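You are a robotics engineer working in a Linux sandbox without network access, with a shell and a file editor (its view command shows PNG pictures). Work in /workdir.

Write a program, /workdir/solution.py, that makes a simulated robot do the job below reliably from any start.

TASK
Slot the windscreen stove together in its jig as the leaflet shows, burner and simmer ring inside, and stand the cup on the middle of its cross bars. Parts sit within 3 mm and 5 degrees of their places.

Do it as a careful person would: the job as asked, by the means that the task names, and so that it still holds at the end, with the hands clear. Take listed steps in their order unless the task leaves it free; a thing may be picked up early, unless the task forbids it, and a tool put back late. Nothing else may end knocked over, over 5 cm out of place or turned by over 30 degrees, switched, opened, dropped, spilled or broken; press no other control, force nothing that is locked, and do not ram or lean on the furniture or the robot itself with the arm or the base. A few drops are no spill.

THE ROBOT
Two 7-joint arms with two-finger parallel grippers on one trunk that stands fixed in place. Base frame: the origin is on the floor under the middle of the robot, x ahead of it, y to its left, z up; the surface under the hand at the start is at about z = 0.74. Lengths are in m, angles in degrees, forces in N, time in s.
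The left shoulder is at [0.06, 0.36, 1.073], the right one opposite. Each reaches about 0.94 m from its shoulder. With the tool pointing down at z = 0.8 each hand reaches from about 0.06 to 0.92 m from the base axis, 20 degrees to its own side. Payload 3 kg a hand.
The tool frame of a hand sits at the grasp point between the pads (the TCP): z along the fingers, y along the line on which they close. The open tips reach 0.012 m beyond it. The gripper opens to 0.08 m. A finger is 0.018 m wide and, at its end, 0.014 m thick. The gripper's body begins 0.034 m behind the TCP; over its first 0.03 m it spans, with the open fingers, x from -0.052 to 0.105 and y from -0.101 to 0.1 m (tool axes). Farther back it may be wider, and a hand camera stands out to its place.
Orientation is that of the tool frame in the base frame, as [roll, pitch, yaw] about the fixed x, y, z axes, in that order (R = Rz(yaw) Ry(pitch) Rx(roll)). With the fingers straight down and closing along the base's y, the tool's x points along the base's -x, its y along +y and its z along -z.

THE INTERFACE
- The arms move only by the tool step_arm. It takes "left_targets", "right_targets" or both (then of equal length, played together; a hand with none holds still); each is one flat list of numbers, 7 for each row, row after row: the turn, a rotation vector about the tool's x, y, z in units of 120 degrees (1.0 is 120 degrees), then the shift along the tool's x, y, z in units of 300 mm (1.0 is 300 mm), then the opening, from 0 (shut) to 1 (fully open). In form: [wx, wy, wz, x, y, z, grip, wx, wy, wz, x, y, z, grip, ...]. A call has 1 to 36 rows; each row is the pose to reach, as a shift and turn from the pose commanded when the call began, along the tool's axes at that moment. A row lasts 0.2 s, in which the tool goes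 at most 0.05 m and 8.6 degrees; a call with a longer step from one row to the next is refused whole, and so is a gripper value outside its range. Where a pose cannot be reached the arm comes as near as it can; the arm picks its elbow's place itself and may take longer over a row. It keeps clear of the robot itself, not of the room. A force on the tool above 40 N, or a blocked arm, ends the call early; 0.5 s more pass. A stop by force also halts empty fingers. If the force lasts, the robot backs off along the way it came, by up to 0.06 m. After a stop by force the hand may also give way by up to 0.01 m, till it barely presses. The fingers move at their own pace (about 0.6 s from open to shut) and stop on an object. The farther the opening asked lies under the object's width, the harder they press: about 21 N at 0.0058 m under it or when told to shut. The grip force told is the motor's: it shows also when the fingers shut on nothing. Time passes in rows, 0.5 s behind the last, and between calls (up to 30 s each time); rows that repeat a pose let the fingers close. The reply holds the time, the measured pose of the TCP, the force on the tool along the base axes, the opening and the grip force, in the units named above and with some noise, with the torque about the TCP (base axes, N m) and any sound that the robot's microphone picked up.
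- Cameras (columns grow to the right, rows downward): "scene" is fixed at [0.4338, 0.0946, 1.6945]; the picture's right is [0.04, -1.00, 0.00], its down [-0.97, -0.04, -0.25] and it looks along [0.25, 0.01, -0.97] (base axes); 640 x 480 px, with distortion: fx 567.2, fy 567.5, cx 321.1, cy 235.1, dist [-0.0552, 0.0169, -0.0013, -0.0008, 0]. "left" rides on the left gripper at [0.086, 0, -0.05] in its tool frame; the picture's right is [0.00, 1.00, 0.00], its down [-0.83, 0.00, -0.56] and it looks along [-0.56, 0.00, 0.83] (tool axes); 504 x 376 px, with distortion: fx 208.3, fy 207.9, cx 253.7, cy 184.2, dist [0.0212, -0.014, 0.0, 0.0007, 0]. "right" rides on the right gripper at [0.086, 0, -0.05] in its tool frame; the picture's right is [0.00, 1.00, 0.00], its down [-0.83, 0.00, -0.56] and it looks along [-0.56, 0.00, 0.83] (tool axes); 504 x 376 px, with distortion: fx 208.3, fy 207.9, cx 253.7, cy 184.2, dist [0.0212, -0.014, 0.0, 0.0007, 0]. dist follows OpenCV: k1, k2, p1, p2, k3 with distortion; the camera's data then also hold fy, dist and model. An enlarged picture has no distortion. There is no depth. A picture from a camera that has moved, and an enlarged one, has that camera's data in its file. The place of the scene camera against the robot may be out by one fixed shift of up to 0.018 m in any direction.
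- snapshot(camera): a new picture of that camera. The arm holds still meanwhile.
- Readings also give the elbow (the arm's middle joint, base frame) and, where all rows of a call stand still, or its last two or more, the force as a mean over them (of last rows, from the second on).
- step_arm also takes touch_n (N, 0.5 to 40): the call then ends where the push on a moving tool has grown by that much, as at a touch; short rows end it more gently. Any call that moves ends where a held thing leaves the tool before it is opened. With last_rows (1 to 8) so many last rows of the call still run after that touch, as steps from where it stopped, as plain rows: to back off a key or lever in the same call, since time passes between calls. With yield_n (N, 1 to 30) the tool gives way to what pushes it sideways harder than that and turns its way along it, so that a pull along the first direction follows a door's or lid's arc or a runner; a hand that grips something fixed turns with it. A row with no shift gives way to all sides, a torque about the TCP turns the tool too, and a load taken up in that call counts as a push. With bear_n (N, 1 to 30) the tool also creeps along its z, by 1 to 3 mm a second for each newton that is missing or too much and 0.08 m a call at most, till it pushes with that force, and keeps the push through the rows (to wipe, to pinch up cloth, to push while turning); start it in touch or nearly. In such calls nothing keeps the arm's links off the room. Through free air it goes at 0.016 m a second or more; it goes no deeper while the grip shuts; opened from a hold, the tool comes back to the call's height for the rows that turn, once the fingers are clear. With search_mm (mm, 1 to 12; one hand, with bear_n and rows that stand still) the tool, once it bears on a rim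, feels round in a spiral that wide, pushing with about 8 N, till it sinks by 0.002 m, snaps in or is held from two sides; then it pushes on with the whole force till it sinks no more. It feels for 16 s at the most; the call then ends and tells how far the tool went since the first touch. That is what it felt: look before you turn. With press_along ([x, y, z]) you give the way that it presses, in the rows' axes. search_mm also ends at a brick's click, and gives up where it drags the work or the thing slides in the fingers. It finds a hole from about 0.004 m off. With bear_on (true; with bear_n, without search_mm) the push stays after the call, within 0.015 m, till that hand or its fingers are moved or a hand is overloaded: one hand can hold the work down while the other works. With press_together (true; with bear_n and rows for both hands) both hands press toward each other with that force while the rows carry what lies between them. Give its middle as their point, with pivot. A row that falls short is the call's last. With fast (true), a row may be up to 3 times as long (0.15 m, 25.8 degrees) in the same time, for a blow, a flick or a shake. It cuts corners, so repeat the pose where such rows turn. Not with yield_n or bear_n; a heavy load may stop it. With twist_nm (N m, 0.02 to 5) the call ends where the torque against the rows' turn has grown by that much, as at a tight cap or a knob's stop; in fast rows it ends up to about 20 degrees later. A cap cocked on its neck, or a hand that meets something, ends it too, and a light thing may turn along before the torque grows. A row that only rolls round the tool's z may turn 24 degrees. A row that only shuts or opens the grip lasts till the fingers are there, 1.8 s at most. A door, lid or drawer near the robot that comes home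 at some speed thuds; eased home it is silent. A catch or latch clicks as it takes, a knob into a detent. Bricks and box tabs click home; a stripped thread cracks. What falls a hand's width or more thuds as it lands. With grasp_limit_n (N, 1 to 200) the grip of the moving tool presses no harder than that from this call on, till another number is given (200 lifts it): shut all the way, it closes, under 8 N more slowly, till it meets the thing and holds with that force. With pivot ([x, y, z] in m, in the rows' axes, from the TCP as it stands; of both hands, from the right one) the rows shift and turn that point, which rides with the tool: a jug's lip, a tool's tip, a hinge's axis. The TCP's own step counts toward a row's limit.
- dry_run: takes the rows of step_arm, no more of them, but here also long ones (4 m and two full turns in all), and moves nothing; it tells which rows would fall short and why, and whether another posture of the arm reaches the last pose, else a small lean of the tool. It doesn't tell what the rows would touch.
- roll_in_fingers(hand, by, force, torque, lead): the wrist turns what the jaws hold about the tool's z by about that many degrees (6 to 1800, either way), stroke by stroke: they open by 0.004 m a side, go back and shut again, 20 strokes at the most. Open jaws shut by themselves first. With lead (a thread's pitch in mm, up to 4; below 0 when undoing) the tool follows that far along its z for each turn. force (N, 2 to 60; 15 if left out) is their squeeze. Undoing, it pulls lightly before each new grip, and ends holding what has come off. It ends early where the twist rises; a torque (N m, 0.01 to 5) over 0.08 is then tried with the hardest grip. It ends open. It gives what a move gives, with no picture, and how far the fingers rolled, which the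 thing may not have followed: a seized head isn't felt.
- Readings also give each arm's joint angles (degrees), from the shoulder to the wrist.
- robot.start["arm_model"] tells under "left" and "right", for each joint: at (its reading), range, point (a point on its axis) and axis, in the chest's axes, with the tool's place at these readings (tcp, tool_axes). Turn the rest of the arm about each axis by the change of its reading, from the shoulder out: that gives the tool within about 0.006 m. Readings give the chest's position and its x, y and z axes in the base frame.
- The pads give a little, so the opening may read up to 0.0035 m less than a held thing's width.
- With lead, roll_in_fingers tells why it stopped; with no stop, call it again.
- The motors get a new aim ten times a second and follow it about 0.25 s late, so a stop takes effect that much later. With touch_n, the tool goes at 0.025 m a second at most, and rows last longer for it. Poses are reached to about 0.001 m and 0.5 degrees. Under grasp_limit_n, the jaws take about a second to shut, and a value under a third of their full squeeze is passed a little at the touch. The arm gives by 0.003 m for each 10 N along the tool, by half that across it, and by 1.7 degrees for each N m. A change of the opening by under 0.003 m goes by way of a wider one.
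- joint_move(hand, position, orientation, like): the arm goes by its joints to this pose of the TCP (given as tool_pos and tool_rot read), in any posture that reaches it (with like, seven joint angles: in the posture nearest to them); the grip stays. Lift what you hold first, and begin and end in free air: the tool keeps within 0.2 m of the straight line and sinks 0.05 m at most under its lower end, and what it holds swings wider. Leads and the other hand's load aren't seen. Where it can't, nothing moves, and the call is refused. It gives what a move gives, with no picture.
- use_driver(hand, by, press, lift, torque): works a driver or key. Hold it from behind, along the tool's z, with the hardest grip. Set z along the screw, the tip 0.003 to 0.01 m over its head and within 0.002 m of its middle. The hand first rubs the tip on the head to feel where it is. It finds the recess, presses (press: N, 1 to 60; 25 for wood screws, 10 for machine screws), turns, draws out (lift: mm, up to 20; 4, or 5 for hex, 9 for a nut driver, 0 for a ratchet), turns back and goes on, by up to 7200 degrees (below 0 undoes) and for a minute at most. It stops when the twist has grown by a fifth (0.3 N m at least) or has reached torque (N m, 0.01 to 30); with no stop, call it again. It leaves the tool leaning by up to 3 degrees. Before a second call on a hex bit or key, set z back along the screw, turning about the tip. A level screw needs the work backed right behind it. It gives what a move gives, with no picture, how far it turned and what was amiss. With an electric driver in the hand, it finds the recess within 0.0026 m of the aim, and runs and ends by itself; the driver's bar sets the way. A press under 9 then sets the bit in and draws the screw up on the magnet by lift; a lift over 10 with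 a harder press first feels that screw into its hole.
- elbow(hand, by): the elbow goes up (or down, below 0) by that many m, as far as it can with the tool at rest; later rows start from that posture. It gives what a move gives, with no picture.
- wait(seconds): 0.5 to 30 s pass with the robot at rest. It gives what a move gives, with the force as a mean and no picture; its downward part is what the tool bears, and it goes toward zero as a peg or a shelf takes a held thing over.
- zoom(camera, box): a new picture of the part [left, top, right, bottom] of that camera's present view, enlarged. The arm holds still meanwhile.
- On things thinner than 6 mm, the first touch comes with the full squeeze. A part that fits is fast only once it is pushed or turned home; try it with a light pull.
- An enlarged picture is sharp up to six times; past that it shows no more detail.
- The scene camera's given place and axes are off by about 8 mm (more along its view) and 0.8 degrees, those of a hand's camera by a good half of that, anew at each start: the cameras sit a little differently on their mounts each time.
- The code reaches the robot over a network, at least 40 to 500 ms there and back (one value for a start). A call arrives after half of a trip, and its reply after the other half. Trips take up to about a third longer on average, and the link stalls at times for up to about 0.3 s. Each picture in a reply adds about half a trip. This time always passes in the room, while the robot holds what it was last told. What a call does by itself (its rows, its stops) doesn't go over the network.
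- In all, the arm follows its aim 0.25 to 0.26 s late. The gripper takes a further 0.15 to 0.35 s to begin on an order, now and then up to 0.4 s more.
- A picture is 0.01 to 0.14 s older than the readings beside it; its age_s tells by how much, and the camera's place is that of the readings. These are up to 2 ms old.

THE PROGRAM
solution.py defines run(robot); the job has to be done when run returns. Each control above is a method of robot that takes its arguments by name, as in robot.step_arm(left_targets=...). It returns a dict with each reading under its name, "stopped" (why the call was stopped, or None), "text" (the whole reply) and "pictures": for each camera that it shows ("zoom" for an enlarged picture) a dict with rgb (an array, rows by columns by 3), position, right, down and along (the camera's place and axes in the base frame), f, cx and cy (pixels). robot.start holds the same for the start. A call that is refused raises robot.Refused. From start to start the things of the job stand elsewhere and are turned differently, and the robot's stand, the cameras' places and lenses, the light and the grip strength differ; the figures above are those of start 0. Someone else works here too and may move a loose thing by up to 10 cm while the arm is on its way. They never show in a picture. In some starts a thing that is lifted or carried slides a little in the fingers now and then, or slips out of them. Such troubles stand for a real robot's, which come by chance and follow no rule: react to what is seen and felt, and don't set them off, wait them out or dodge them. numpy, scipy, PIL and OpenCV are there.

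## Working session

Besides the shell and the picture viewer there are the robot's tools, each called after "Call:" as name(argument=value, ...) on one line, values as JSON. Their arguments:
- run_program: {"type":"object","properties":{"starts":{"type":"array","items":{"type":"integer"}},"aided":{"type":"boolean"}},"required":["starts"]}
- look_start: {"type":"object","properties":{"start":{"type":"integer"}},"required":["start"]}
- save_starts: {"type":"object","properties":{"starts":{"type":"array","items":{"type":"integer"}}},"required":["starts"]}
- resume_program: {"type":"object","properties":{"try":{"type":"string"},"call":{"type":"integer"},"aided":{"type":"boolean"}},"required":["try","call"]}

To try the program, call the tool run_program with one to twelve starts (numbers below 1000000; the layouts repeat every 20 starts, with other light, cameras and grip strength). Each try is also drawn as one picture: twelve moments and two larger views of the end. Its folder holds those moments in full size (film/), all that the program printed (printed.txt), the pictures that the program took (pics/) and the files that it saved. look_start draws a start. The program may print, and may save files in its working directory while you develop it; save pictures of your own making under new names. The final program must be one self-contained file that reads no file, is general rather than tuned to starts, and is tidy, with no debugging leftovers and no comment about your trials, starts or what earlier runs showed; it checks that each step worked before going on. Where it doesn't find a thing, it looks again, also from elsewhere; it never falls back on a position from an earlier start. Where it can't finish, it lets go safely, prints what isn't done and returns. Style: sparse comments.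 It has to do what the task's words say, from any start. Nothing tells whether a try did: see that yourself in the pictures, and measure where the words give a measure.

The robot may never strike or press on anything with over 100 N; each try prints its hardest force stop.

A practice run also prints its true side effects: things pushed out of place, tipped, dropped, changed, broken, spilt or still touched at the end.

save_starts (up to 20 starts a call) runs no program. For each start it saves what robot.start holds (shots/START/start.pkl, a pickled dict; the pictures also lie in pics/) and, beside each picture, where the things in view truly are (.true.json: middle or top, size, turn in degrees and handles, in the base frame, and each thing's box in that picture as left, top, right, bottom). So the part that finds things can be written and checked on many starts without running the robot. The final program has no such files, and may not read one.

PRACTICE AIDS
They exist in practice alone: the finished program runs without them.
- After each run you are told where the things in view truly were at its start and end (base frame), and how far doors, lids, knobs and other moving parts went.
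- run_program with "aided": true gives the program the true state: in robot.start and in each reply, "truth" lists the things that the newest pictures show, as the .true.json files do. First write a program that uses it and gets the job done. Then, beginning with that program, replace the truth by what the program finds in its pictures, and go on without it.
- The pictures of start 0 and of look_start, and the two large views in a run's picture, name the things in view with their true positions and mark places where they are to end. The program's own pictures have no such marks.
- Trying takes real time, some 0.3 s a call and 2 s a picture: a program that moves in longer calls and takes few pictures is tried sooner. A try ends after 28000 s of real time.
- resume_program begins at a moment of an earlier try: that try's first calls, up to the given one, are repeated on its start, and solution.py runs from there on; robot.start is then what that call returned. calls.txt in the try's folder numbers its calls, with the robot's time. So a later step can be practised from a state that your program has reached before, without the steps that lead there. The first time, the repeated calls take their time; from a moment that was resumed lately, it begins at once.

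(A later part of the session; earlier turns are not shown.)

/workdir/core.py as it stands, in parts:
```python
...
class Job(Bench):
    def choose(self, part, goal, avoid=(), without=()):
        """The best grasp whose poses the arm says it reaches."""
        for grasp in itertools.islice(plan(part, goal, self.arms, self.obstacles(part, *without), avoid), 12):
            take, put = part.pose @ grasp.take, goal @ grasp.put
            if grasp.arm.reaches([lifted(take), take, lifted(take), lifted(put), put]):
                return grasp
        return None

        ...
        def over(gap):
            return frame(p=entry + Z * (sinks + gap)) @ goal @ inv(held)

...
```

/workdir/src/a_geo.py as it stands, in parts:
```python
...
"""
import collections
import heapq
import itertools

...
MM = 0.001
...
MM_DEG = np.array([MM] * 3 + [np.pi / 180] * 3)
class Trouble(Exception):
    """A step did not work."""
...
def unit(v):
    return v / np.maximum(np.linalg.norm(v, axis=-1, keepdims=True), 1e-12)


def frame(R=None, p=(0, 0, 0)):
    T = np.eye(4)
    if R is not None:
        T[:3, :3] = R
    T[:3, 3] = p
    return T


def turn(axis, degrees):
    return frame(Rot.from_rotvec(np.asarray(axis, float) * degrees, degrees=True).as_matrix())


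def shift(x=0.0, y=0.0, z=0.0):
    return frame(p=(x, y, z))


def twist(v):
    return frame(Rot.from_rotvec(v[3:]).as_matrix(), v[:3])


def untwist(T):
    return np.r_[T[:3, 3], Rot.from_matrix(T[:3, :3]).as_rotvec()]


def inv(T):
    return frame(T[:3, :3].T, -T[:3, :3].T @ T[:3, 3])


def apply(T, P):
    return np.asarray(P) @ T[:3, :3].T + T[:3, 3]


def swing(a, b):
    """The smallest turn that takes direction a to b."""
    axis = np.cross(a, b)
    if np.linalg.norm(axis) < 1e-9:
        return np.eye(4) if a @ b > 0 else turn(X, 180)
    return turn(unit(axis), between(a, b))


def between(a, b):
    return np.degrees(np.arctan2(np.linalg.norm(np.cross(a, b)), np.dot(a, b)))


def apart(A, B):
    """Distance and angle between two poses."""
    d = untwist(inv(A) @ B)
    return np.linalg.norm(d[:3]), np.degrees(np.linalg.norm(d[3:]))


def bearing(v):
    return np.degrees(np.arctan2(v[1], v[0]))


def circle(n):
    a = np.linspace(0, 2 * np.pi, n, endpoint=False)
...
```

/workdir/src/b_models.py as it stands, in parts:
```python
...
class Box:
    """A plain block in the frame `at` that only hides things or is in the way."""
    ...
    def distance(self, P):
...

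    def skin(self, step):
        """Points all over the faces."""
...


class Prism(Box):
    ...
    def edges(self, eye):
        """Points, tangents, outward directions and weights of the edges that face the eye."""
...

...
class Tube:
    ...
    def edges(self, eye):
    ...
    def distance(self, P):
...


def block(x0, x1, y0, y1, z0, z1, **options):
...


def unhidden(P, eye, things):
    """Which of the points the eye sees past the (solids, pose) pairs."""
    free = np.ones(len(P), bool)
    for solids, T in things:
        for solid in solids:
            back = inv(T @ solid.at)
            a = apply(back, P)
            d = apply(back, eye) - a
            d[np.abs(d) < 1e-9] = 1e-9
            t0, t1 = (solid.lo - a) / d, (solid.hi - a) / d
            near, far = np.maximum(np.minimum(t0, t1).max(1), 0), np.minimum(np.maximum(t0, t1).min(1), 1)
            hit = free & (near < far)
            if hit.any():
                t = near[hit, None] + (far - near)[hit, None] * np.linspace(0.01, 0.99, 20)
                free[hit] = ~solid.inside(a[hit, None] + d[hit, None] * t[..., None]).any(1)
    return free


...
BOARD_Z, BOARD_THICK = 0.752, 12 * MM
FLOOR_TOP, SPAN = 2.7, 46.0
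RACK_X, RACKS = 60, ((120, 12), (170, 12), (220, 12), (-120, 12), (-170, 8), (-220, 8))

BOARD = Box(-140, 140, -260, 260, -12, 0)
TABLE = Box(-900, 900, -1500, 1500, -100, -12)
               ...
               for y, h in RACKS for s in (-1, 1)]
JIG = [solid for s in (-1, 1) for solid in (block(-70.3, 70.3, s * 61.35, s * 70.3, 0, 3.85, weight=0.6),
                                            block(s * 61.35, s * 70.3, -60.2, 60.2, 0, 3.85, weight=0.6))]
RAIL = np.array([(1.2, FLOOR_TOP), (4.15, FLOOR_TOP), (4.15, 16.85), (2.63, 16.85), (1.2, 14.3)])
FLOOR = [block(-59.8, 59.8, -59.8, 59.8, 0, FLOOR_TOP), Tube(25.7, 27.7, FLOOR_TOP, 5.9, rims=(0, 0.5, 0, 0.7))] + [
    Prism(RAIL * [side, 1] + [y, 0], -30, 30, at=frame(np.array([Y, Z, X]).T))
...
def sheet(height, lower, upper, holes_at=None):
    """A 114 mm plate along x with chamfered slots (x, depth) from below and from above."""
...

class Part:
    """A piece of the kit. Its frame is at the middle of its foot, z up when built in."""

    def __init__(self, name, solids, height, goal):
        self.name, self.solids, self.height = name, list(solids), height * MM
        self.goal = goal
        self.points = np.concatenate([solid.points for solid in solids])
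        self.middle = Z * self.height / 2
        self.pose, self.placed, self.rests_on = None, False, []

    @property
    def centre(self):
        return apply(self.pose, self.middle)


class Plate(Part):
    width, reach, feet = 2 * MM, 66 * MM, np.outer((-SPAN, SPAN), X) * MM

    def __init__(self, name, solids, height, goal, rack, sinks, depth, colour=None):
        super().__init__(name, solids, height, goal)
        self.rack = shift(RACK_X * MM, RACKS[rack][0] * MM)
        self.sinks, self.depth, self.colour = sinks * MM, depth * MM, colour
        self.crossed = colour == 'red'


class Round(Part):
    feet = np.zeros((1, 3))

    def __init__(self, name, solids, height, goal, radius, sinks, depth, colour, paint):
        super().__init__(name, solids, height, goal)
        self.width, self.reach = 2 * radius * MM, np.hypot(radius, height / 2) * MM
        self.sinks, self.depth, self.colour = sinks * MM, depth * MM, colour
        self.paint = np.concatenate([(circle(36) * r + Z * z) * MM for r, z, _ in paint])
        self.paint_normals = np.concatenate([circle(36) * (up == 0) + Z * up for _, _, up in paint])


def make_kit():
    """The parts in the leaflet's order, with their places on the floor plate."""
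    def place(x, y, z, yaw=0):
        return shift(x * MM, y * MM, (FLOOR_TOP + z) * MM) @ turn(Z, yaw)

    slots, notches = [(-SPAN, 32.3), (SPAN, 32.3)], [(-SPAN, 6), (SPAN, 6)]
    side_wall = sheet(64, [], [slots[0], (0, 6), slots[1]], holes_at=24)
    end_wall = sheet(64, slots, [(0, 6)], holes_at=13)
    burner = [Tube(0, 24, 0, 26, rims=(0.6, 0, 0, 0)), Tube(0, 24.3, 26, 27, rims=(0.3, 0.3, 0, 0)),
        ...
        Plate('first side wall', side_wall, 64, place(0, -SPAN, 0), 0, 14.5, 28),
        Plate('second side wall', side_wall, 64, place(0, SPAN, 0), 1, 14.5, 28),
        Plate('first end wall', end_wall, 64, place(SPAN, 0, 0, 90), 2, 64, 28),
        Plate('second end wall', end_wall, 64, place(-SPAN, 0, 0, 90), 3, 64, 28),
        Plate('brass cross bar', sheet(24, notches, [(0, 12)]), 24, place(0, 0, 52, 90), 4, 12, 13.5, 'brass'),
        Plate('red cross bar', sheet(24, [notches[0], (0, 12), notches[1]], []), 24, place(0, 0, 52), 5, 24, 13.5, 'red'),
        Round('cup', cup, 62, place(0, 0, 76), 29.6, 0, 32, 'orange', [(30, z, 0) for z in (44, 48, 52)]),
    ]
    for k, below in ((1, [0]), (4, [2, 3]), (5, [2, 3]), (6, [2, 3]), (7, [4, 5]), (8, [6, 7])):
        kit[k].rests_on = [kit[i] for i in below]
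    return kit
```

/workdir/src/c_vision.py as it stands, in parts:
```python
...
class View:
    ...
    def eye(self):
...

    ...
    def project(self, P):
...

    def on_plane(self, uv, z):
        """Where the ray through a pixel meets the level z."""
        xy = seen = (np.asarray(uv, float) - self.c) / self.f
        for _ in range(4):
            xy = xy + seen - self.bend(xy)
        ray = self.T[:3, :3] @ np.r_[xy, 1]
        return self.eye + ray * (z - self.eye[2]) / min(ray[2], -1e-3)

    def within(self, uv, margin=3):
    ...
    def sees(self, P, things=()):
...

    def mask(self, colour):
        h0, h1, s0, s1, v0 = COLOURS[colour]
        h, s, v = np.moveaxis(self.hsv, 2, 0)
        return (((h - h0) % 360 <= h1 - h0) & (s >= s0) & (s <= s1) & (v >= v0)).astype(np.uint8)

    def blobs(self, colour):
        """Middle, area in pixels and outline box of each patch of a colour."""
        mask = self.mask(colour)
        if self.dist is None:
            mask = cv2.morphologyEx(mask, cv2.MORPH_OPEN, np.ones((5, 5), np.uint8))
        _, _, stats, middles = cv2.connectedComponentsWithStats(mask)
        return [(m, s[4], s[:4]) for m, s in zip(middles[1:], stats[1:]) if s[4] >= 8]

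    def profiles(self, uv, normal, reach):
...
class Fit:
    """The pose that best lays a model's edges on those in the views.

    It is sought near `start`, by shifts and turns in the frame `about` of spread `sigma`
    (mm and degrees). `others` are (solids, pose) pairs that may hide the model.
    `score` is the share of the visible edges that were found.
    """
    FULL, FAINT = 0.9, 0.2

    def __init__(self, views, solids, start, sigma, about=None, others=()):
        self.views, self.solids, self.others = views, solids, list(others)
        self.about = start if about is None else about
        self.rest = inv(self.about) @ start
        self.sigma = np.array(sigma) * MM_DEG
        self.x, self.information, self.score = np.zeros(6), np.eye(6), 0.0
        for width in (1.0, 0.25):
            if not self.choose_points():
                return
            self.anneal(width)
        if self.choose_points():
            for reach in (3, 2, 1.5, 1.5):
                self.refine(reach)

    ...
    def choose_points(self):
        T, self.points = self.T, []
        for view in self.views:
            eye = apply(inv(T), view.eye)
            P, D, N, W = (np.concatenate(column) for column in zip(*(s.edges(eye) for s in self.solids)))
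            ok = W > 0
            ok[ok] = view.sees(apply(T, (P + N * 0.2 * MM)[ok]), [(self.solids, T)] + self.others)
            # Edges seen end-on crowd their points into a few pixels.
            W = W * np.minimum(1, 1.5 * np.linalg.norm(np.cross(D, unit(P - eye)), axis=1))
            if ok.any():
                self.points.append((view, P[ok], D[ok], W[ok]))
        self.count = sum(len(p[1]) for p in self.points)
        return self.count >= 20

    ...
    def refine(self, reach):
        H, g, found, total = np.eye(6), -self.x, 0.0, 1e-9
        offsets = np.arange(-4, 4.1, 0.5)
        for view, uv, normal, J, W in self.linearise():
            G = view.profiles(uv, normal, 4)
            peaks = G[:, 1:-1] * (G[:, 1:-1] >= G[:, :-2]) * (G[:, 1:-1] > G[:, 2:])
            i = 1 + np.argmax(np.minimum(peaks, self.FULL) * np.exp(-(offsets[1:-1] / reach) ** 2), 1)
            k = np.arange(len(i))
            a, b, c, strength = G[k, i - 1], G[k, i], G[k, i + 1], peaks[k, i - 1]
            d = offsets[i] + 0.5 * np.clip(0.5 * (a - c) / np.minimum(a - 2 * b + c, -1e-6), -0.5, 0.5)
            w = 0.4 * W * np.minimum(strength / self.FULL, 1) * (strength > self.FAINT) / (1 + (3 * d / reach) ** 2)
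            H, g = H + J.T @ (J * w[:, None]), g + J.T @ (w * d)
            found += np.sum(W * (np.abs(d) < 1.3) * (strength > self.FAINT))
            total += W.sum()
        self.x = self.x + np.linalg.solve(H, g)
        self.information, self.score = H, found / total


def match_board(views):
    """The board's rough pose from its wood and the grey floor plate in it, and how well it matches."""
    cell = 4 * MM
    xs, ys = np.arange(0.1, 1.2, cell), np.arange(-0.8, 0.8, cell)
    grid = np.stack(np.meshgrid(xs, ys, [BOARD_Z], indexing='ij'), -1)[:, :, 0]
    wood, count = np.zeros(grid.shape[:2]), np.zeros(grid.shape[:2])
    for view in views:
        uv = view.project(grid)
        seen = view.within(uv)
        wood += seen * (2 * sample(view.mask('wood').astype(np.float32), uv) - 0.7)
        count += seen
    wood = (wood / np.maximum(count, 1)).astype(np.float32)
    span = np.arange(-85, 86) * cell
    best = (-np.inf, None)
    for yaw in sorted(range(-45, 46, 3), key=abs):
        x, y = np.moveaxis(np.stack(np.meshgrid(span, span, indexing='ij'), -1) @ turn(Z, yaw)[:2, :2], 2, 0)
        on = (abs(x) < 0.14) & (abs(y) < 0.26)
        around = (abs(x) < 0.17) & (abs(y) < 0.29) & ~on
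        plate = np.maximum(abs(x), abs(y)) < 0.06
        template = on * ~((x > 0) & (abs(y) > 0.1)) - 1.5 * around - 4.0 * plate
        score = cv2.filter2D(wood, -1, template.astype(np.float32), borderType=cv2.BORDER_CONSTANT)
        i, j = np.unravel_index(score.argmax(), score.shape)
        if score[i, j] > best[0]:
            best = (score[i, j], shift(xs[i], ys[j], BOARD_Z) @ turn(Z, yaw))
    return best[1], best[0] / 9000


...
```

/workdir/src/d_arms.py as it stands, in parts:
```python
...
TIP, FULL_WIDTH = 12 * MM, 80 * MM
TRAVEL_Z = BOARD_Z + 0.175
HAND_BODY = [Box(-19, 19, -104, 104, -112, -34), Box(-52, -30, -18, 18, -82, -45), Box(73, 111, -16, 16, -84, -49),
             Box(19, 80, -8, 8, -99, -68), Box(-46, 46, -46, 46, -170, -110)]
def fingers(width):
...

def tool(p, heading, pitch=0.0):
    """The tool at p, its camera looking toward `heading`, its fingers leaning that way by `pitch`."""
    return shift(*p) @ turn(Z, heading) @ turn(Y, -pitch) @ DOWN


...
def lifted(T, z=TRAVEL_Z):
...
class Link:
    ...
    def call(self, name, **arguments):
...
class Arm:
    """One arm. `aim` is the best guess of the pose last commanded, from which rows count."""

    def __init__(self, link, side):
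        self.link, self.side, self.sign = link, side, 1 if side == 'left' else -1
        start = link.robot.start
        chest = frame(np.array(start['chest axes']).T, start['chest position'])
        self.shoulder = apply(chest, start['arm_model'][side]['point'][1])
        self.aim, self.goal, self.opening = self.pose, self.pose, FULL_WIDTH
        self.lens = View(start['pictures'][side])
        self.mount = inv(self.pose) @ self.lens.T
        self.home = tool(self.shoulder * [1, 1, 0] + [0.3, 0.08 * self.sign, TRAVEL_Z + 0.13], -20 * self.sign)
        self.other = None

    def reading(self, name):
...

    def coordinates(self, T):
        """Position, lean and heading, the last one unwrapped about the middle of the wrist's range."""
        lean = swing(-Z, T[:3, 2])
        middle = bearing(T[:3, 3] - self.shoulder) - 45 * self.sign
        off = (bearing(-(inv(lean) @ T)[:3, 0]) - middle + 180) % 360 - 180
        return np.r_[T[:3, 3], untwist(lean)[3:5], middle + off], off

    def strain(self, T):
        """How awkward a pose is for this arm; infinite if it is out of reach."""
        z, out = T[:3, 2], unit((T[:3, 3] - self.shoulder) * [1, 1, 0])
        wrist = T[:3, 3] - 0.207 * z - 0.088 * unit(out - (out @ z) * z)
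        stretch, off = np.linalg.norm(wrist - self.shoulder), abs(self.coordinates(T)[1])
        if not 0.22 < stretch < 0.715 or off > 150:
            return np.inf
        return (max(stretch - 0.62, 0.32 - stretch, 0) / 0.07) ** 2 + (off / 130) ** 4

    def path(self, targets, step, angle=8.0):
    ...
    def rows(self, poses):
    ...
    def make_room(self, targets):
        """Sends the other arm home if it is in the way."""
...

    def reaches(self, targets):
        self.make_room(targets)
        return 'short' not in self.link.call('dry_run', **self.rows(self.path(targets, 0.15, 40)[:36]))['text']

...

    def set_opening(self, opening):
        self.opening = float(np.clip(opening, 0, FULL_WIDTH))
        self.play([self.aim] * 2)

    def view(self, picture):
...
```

```bash
cd /workdir && cp -r src src_v2 && python3 - <<'E'
import re
def sub(f, a, b):
    s = open(f).read(); assert s.count(a) == 1, (f, a, s.count(a)); open(f, 'w').write(s.replace(a, b))
f = 'src/a_geo.py'
sub(f, "import collections\n", "import collections\nimport functools\n")
sub(f, '''def bearing(v):''', '''def turned_about(point, rotation):
    return shift(*point) @ rotation @ shift(*-np.asarray(point))


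def bearing(v):''')
sub(f, '''def twist(v):
    return frame(Rot.from_rotvec(v[3:]).as_matrix(), v[:3])
''', '''def twist(v):
    """The pose, or poses, of a shift and a rotation vector."""
    T = np.tile(np.eye(4), v.shape[:-1] + (1, 1))
    T[..., :3, :3], T[..., :3, 3] = Rot.from_rotvec(v[..., 3:]).as_matrix(), v[..., :3]
    return T
''')
f = 'src/b_models.py'
sub(f, "FLOOR_TOP, SPAN = 2.7, 46.0", "FLOOR_TOP, SPAN = 3.0, 46.0")
sub(f, "BOARD = Box(-140, 140, -260, 260, -12, 0)", "BOARD = block(-140, 140, -260, 260, -12, 0, step=4)")
sub(f, "70.3, 0, 3.85, weight", "70.3, 0, 4.1, weight")
sub(f, "60.2, 0, 3.85, weight", "60.2, 0, 4.1, weight")
sub(f, "(4.15, 16.85), (2.63, 16.85), (1.2, 14.3)", "(4.15, 17.1), (2.63, 17.1), (1.2, 14.6)")
sub(f, "FLOOR_TOP, 5.9,", "FLOOR_TOP, 6.1,")
sub(f, '''def unhidden(P''', '''def edges_of(solids, eye):
    return [np.concatenate(column) for column in zip(*(solid.edges(eye) for solid in solids))]


def unhidden(P''')
s = open(f).read()
a, b = s.index('class Part:'), s.index('def make_kit')
s = s[:a] + '''class Part:
    """A piece of the kit. Its frame is at the middle of its foot, z up when built in.

    It goes in by `sinks`, and the fingertips reach `depth` down its sides. Each of `turns` leaves it the same.
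    `sketch` holds the closed loops of its rough outline about its middle.
    """

    def __init__(self, name, solids, height, goal, sinks, depth):
        self.name, self.solids, self.goal = name, list(solids), goal
        self.height, self.sinks, self.depth = height * MM, sinks * MM, depth * MM
        self.points = np.concatenate([solid.points for solid in solids])
        self.middle = Z * self.height / 2
        self.flip = turned_about(self.middle, turn(Y, 180))
        self.pose, self.whereabouts, self.placed, self.rests_on = None, None, False, []

    @property
    def centre(self):
        return apply(self.pose, self.middle)

    def change(self, A, B):
        """How far its middle and its upright differ between two poses."""
        return np.linalg.norm(apply(A, self.middle) - apply(B, self.middle)), between(A[:3, 2], B[:3, 2])


class Plate(Part):
    width, reach, feet = 2 * MM, 66 * MM, np.outer((-SPAN, SPAN), X) * MM
    turns = [turn(Z, 0), turn(Z, 180)]

    def __init__(self, name, solids, height, goal, sinks, depth, rack, crossed=False):
        super().__init__(name, solids, height, goal, sinks, depth)
        self.rack, self.crossed = shift(RACK_X * MM, RACKS[rack][0] * MM), crossed
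        corners = np.array([(-57, 0, -height / 2), (57, 0, -height / 2), (57, 0, height / 2), (-57, 0, height / 2)]) * MM
        self.sketch = np.concatenate([np.linspace(a, b, round(np.linalg.norm(b - a) / 0.014), endpoint=False)
                                      for a, b in zip(corners, np.roll(corners, -1, 0))])[None]


class Round(Part):
    feet = np.zeros((1, 3))
    turns = [turn(Z, yaw) for yaw in range(0, 360, 15)]

    def __init__(self, name, solids, height, goal, sinks, depth, radius, colour, paint):
        super().__init__(name, solids, height, goal, sinks, depth)
        self.width, self.reach, self.colour = 2 * radius * MM, np.hypot(radius, height / 2) * MM, colour
        self.sketch = np.array([circle(14) * (radius + 0.5) * MM + end * self.middle for end in (-1, 1)])
        self.paint = np.concatenate([(circle(36) * r + Z * z) * MM for r, z, _ in paint])
        self.paint_normals = np.concatenate([circle(36) * (up == 0) + Z * up for _, _, up in paint])


''' + s[b:]
a, b = s.index("    kit = [\n"), s.index("    for k, below in")
s = s[:a] + '''    kit = [
        Round('burner', burner, 30, place(0, 0, 0), 3.5, 22, 24, 'blue', [(24.4, z, 0) for z in range(3, 25, 4)]),
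        Round('simmer ring', ring, 12, place(0, 0, 20), 10, 9.5, 27, 'brass', ring_paint),
        Plate('first side wall', side_wall, 64, place(0, -SPAN, 0), 14.5, 28, rack=0),
        Plate('second side wall', side_wall, 64, place(0, SPAN, 0), 14.5, 28, rack=1),
        Plate('first end wall', end_wall, 64, place(SPAN, 0, 0, 90), 64, 28, rack=2),
        Plate('second end wall', end_wall, 64, place(-SPAN, 0, 0, 90), 64, 28, rack=3),
        Plate('brass cross bar', sheet(24, notches, [(0, 12)]), 24, place(0, 0, 52, 90), 12, 13.5, rack=4),
        Plate('red cross bar', sheet(24, [notches[0], (0, 12), notches[1]], []), 24, place(0, 0, 52), 24, 13.5,
              rack=5, crossed=True),
        Round('cup', cup, 62, place(0, 0, 76), 0, 32, 29.6, 'orange', [(30, z, 0) for z in (44, 48, 52)]),
    ]
''' + s[b:]
open(f, 'w').write(s)

f = 'src/c_vision.py'
sub(f, '''           'red': (340, 372, 0.5, 1, 0.08), 'wood\'''', "           'wood'")
sub(f, "(((h - h0) % 360 <= h1 - h0) &", "((h >= h0) & (h <= h1) &")
sub(f, '''        """Where the ray through a pixel meets the level z."""''', '''        """Where the rays through pixels meet the level z."""''')
sub(f, '''        ray = self.T[:3, :3] @ np.r_[xy, 1]
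        return self.eye + ray * (z - self.eye[2]) / min(ray[2], -1e-3)
''', '''        ray = xy @ self.T[:3, :2].T + self.T[:3, 2]
        return self.eye + ray * (z - self.eye[2]) / np.minimum(ray[..., 2:], -1e-3)
''')
sub(f, '''        """Middle, area in pixels and outline box of each patch of a colour."""
        mask = self.mask(colour)
        if self.dist is None:
            mask = cv2.morphologyEx(mask, cv2.MORPH_OPEN, np.ones((5, 5), np.uint8))
        _, _, stats, middles = cv2.connectedComponentsWithStats(mask)
        return [(m, s[4], s[:4]) for m, s in zip(middles[1:], stats[1:]) if s[4] >= 8]
''', '''        """Middle and area in pixels of each patch of a colour."""
        _, _, stats, middles = cv2.connectedComponentsWithStats(self.mask(colour))
        return [(m, s[4]) for m, s in zip(middles[1:], stats[1:]) if s[4] >= 8]
''')
sub(f, "    `score` is the share of the visible edges that were found.\n", "    `score` is the share of the visible edges that were found; `merit` also counts how many they are.\n")
sub(f, "self.x, self.information, self.score = np.zeros(6), np.eye(6), 0.0", "self.x, self.information, self.score, self.merit = np.zeros(6), np.eye(6), 0.0, -np.inf")
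sub(f, "(np.concatenate(column) for column in zip(*(s.edges(eye) for s in self.solids)))", "edges_of(self.solids, eye)")
sub(f, "self.information, self.score = H, found / total", "self.information, self.score, self.merit = H, found / total, found - 0.55 * total")
sub(f, '''def match_board(views):''', '''def loose_edges(view, things, backdrop):
    """The edges of a view that are not those of known things or of the backdrop, as doubled directions."""
    gx, gy = (cv2.Sobel(view.image, -1, *order) / 4 for order in ((1, 0), (0, 1)))
    power = np.sum(gx * gx + gy * gy, 2)
    field = np.dstack([np.sum(gy * gy - gx * gx, 2), np.sum(-2 * gx * gy, 2)])
    grid = np.stack(np.meshgrid(*(np.arange(2, n, 4) for n in view.size)), -1)
    hidden = ~unhidden(view.on_plane(grid, BOARD_Z).reshape(-1, 3), view.eye, [*backdrop, *view.hands])
    known = cv2.resize(hidden.reshape(grid.shape[:2]).astype(np.uint8), power.shape[::-1])
    for solids, T in things:
        P, D, N, _ = edges_of(solids, apply(inv(T), view.eye))
        ok = view.sees(apply(T, P + N * 0.2 * MM), things)
        ends = view.project(apply(T, np.stack([P - D * 2.2 * MM, P + D * 2.2 * MM], 1)[ok]))
        cv2.polylines(known, list(np.round(ends).astype(np.int32)), False, 1, 5)
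    return field * (np.clip((np.sqrt(power) - 0.2) / 0.4, 0, 1) * (1 - known) / (power + 1e-6))[..., None]


def likeness(part, pool, view, field, blur):
    """How well the part's sketch, with its middle at each pose of the pool, lies on the edges."""
    spread = blur * view.f[0] / np.linalg.norm(pool[0, :3, 3] - view.eye)
    soft = cv2.GaussianBlur(field, (0, 0), spread) * max(1, 0.8 * spread)
    sketch = np.insert(part.sketch.reshape(-1, 3), 3, 1, axis=1).T.astype(np.float32)
    lens = np.array([[view.f[0], 0, view.c[0]], [0, view.f[1], view.c[1]], [0, 0, 1]]) @ inv(view.T)[:3]
    values = []
    for some in np.array_split(pool, 1 + len(pool) // 5000):
        P = ((lens @ some).astype(np.float32).reshape(-1, 4) @ sketch).reshape(len(some), 3, *part.sketch.shape[:2])
        uv = P[:, :2] / np.maximum(P[:, 2:], 0.01)
        d = np.roll(uv, -1, 3) - uv
        (u, v), (du, dv) = (a.reshape(len(some), 2, -1).swapaxes(0, 1) for a in (uv + d / 2, d))
        seen = cv2.remap(soft, u, v, cv2.INTER_LINEAR)
        along = (seen[..., 0] * (du * du - dv * dv) + seen[..., 1] * 2 * du * dv) / (du * du + dv * dv + 1)
        values.append(np.clip(along, -0.1, 0.8).mean(1))
    return np.concatenate(values)


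def search(part, pool, views, things, backdrop=()):
    """The few poses of a part that best explain the loose edges, bred from a pool of poses of its middle."""
    fields = [loose_edges(view, things, backdrop) for view in views]
    rng, brood = np.random.default_rng(0), max(len(pool) // 5, 8000)
    for blur, keep in zip(np.geomspace(7, 1.2, 9) * MM, np.geomspace(brood / 20, 4, 9).astype(int)):
        value = sum(likeness(part, pool, view, field, blur) for view, field in zip(views, fields))
        pool = pool[np.argsort(-value)[:keep * 200]]
        # Only the best of those that are much alike goes on.
        axis = pool[:, :3, 0 if isinstance(part, Plate) else 2]
        kind = np.c_[pool[:, :3, 3] / 0.012, 2 * axis[:, [0, 1, 0]] * axis[:, [0, 1, 1]], 3 * pool[:, 2, 2] ** 2]
        best = pool[np.sort(np.unique(np.round(kind), axis=0, return_index=True)[1])[:keep]]
        steps = rng.normal(size=(brood, 6)) * blur * np.r_[1, 1, 1, 1 / (part.reach * np.array([0.5, 1, 1]))]
        pool = np.r_[best, best[np.arange(brood) % len(best)] @ twist(steps * rng.choice([0.35, 0.7, 1.2], (brood, 1)))]
    return [T @ shift(*-part.middle) for T in best]


def scatter(part, centre, radius):
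    """Many poses in which a part's middle might lie within the radius of a place."""
    rng, n = np.random.default_rng(0), int(2e4 + 1e7 * radius ** 2)
    roll = np.choose(rng.choice(3, n, p=(0.2, 0.45, 0.35) if isinstance(part, Plate) else (0.6, 0.25, 0.15)),
                     [rng.normal(0, 10, n), rng.normal(90, 10, n), rng.uniform(0, 180, n)])
    angles = np.c_[roll, rng.normal(size=n) * rng.choice([4, 12, 35], n), rng.uniform(0, 360, n)]
    pool = twist(np.c_[np.zeros((n, 3)), Rot.from_euler('xyz', angles, degrees=True).as_rotvec()])
    lowest = (pool[:, 2, :3] @ part.sketch.reshape(-1, 3).T).min(1)
    level = np.choose(rng.choice(3, n, p=(0.5, 0.35, 0.15)), [rng.choice([-12, 0], n), *rng.uniform(0, [15, 80], (n, 2)).T])
    pool[:, :3, 3] = centre + unit(rng.normal(size=(n, 3)) * [1, 1, 0]) * radius * rng.uniform(size=(n, 1)) ** 0.65
    pool[:, 2, 3] = BOARD_Z + level * MM - lowest
    return pool


def match_board(views):''')

f = 'src/d_arms.py'
sub(f, '''def tool(p, heading''', '''@functools.lru_cache(64)
def hand_skin(width):
    return np.concatenate([box.skin(4 * MM) for box in fingers(width)] + [box.skin(7 * MM) for box in HAND_BODY])


def tool(p, heading''')
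sub(f, '''    """One arm. `aim` is the best guess of the pose last commanded, from which rows count."""''',
 '''    """One arm. `aim` is the best guess of the pose last commanded, from which rows count.

    `load` is the part that it holds, `held` that part's pose in the tool's frame and `span` its width in the fingers.
    """''')
sub(f, "        self.other = None\n", "        self.other = self.load = self.held = self.span = None\n")
sub(f, '''    def coordinates(self, T):''', '''    @property
    def holding(self):
        return self.load is not None and max(0.4 * MM, 0.8 * self.span - 2 * MM) < self.width < self.span + 3 * MM

    def coordinates(self, T):''')
sub(f, "stretch < 0.715 or off > 150", "stretch < 0.716 or off > 148")
s = open(f).read()
a, b = s.index('    def reaches(self'), s.index('    def set_opening')
s = s[:a] + '''    def reaches(self, *targets, alone=False):
        if not alone:
            self.make_room(targets)
        return 'short' not in self.link.call('dry_run', **self.rows(self.path(targets, 0.15, 30)[:36]))['text']

    def play(self, poses, **options):
        """Runs through the poses, a row each. Tells why it stopped early, if it did."""
        while poses:
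            n = min(36, len(poses), *(i for i, T in enumerate(poses) if apart(self.aim, T)[1] > 165))
            reply = self.link.call('step_arm', **self.rows(poses[:n]), **options)
            self.goal, poses = poses[n - 1], poses[n:]
            miss = untwist(inv(self.goal) @ self.pose)
            allowed = (3, 1.5) if 'out of reach' in reply['text'] else (12, 5)
            if reply['stopped'] or np.any(np.abs(miss) > np.repeat(allowed, 3) * MM_DEG):
                self.aim = self.goal = self.pose
                return reply['stopped'] or ('the other arm is in the way' if 'other arm' in reply['text'] else 'it fell short')
            self.aim = self.goal @ twist(0.5 * miss)
        return None

    def move(self, *targets, step=0.045, alone=False):
        poses = self.path(targets, step) + [targets[-1]]
        stopped = self.play(poses)
        if stopped and 'other arm' in stopped and not alone and self.other.load is None:
            self.other.go_home()
            done = np.argmin([np.dot(apart(self.aim, T), (1, 0.003)) for T in poses])
            stopped = self.play(self.path(poses[done:], step) + [targets[-1]])
        if stopped:
            raise Trouble(f'the {self.side} arm stopped: {stopped}')

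    def feel(self, target, step=4 * MM, force=6, slack=2.5 * MM):
        """Moves slowly. A touch may end the way by no more than `slack` too early."""
        stopped = self.play(self.path([target], step), touch_n=force)
        if stopped and apart(self.pose, target)[0] > slack:
            raise Trouble(f'the {self.side} hand met something: {stopped}')

    def settle(self, target, lever, within):
        """Aims again until the points of the tool in `lever` are that near where the target wants them."""
        for _ in range(4):
            if np.linalg.norm((apply(self.pose, lever) - apply(target, lever))[:, :2], axis=1).max() < within:
                break
            self.move(target, step=0.01)

    def travel(self, target, level=TRAVEL_Z, step=0.048, alone=False):
        """Up to a level, across and down."""
        if np.allclose(self.goal, target, atol=2e-3) and (self.load or abs(self.width - self.opening) < 0.01):
            return
        stops = [lifted(self.aim, level), lifted(target, level), target]
        if not alone:
            self.make_room(stops)
        self.move(*stops, step=step, alone=alone)

    def go_home(self):
        self.travel(self.home, alone=True)

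''' + s[b:]
open(f, 'w').write(s)
E
cat > src/e_plan.py <<'E'
# ---------------------------------------------------------------- grasps
# A hold lists the tool poses, in the part's frame, that are the same hold. A station rates a hold for an arm
# at one stage of the handling and tells which of these poses suits best. A grasp has one such pose for each station.

OPEN_TO_TAKE, OPEN_TO_LEAVE, APPROACH = 16 * MM, 10 * MM, 50 * MM
MEETING = np.array([0.47, 0, TRAVEL_Z + 0.05])
Hold = collections.namedtuple('Hold', 'cost span alike')
Grasp = collections.namedtuple('Grasp', 'cost arm span tools')


def crowding(T, width, things, leeway=0.0):
    """How tight the room is for the hand at T; infinite if it would touch something."""
    P = hand_skin(min(width, FULL_WIDTH))
    margin = np.interp(P[:, 2], [-0.034, -0.006], [3 * MM, 1 * MM]) - leeway
    P, cost = apply(T, P), 0.0
    for solids, pose in things:
        Q, hand, slack = apply(inv(pose), P), apply(inv(pose), T[:3, 3]), np.inf
        for solid in solids:
            if solid.distance(hand) < 0.19 and solid.distance(Q[::16]).min() < 0.04:
                slack = min(slack, np.min(solid.distance(Q) - margin))
        if slack < 0:
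            return np.inf
        cost += np.exp(-slack / (4 * MM))
    return cost


def pinch(part, x, z, pitch, cost):
    """The hold across a part's thickness or diameter with the fingertips at (x, z)."""
    T = tool((x, 0, z), 0, pitch) @ shift(z=-TIP)
    return Hold(cost, part.width, [S @ T for S in part.turns])


def top_holds(part):
    """Holds from above, with which a part can be built in."""
    plate = isinstance(part, Plate)
    offsets = [(x, abs(x) / 25 + (x == 0) * 9 * part.crossed) for x in (0, 16, -16, 29, -29)] if plate else [(0, 0)]
    pitches = [0] + [p * sign for p in (8, 15, 21, 26, 31) + (() if plate else (37, 44, 52)) for sign in (1, -1)]
    return [pinch(part, x * MM, part.height - part.depth * share, pitch, cost + (pitch / 22) ** 2 + 6 * (1 - share))
            for (x, cost), pitch, share in itertools.product(offsets, pitches, (1, 0.8, 0.62, 0.45))]


def side_holds(part):
    """Holds from below and from the sides, for a part that has fallen over."""
    holds = [Hold(cost, span, [part.flip @ T for T in alike]) for cost, span, alike in top_holds(part)]
    for pitch, sign in itertools.product(range(45, 136, 15), (1, -1)):
        if isinstance(part, Round):
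            holds.append(pinch(part, sign * 8 * MM, part.height / 2, sign * pitch, 1))
        else:
            holds += [pinch(part, -sign * 33 * MM, z, sign * pitch, 1.5) for z in np.linspace(0, part.height, 5)[1:4]]
    return holds


def edge_holds(part):
    """Holds on both long edges of a plate as it lies."""
    if isinstance(part, Round) or abs(part.pose[2, 1]) < 0.4:
        return []
    holds, length, normal = [], part.pose[:3, 0], part.pose[:3, 1] * np.sign(part.pose[2, 1])
    level = unit(Z - (Z @ length) * length)
    slope = between(level, normal)
    for follow, x, pitch, deep, sign in itertools.product((0, 0.5, 1) if slope > 4 else (0,), (0, 18, -18, 30, -30, 41, -41),
                                                          (0, 10, -10, 20, -20, 30, -30), (5, 1.5, -1.2), (1, -1)):
        up, skew = unit(level * (1 - follow) + normal * follow), np.radians(slope * (1 - follow))
        if skew < 0.45:
            lower_edge = apply(part.pose, part.middle + X * x * MM) - up * (part.height / 2 * np.sin(skew) + deep * MM)
            T = frame(np.array([length * sign, np.cross(length * sign, up), -up]).T, lower_edge) @ turn(Y, pitch)
            T = frame(p=up * 9 * MM * abs(np.sin(np.radians(pitch)))) @ T @ shift(z=-TIP)
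            cost = 1 + abs(abs(x) - 30) / 25 + (pitch / 14) ** 2 + (5 - deep) / 6 + 3 * skew
            holds.append(Hold(cost, part.height * np.cos(skew), [inv(part.pose) @ T]))
    return holds


def presses(part):
    """Shut fingers set on a part as it lies."""
    spots = [apply(part.pose, part.middle + X * x * MM) + Z * MM for x in (0, 25, -25, 42, -42)]
    if isinstance(part, Round):
        spots = [np.r_[part.centre[:2], apply(part.pose, part.points)[:, 2].max()]]
    return [Hold(np.linalg.norm(spot - spots[0]) / 0.03 + (pitch / 22) ** 2, 0,
                 [inv(part.pose) @ tool(spot + Z * 4 * MM, heading, pitch) @ shift(z=-TIP) for heading in range(0, 360, 15)])
            for spot in spots for pitch in (0, 14, -14, 26, -26)]


def at_rest(pose, things, room, part=None, leeway=0.0):
    """The station at which a part lies at a pose, with the fingers that much wider than the hold."""
    around = things + ([(part.solids, pose)] if part else [])

    def rate(arm, hold):
        best, width = (np.inf, None), hold.span + room
        tools = [(pose @ T, T) for T in hold.alike if (pose @ T)[2, 2] < -0.45]
        for strain, i in sorted((max(arm.strain(W), arm.strain(lifted(W))), i) for i, (W, _) in enumerate(tools)):
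            if strain >= best[0] - 0.3:
                break
            W, T = tools[i]
            cost = crowding(W, width, around, leeway)
            if strain + cost < best[0]:
                cost = max(cost, crowding(W @ shift(z=-0.03), width, around, leeway),
                           crowding(shift(z=0.03) @ W, width, things, leeway))
            best = (strain + cost, T) if strain + cost < best[0] else best
        return best
    return rate


def meetings(giver, mine, theirs):
    """Poses in mid-air, with their costs and the best first, at which two hands can both hold a part."""
    across, middle, found = unit(theirs[:3, 2] - mine[:3, 2]), (mine[:3, 3] + theirs[:3, 3]) / 2, []
    lined_up = swing(across, Y * giver.sign) @ shift(*-middle)
    for azimuth, roll in itertools.product((0, 25, -25), range(0, 360, 20)):
        pose = shift(*MEETING) @ turn(Z, azimuth) @ turn(Y, roll) @ lined_up
        A, B = pose @ mine, pose @ theirs
        if max(A[2, 2], B[2, 2]) < 0.05:
            found.append((giver.strain(A) + giver.other.strain(B) + A[2, 2] + B[2, 2] + 2 + abs(azimuth) / 60, pose))
    return sorted((f for f in found if np.isfinite(f[0])), key=lambda f: f[0])


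def in_hand(part, grip, span):
    """The station at which the other hand, at `grip`, has the part."""
    giver = [(HAND_BODY + fingers(min(span + OPEN_TO_TAKE, FULL_WIDTH)), grip @ shift(z=-back)) for back in (0, 0.03)]

    def rate(arm, hold):
        width, free = hold.span + OPEN_TO_TAKE, []
        for T in hold.alike:
            if between(T[:3, 2], grip[:3, 2]) > 60 and np.isfinite(crowding(T, width, [(part.solids, np.eye(4))])):
                cost = crowding(T, width, giver, -3 * MM)
                if np.isfinite(cost):
                    free.append((2 * max(cost, crowding(T @ shift(z=-0.03), width, giver, -3 * MM)), T))
        rated = [(cost + meeting, T) for cost, T in sorted(free, key=lambda f: f[0])[:4]
                 for meeting, _ in meetings(arm.other, grip, T)[:1]]
        return min(rated, key=lambda r: r[0], default=(np.inf, None))
    return rate


def plan(holds, arms, *stations):
    """The grasps that work at all stations, best first."""
    tie = itertools.count()
    queue = sorted((hold.cost, next(tie), arm, hold, []) for hold in holds for arm in arms)
    while queue:
        cost, _, arm, hold, tools = heapq.heappop(queue)
        if len(tools) == len(stations):
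            yield Grasp(cost, arm, hold.span, tools)
            continue
        extra, T = stations[len(tools)](arm, hold)
        if np.isfinite(extra):
            heapq.heappush(queue, (cost + extra, next(tie), arm, hold, tools + [T]))


def squeezed(part, held, span):
    """A part's pose in the tool's frame once the fingers have lined it up."""
    for axis in (2,) if isinstance(part, Round) else (0,) if span > 0.01 else (0, 2):
        held = swing(held[:3, axis], unit(held[:3, axis] * [1, 0, 1])) @ held
    return shift(y=-apply(held, part.middle)[1]) @ held


E
```

```text
(no output)
```

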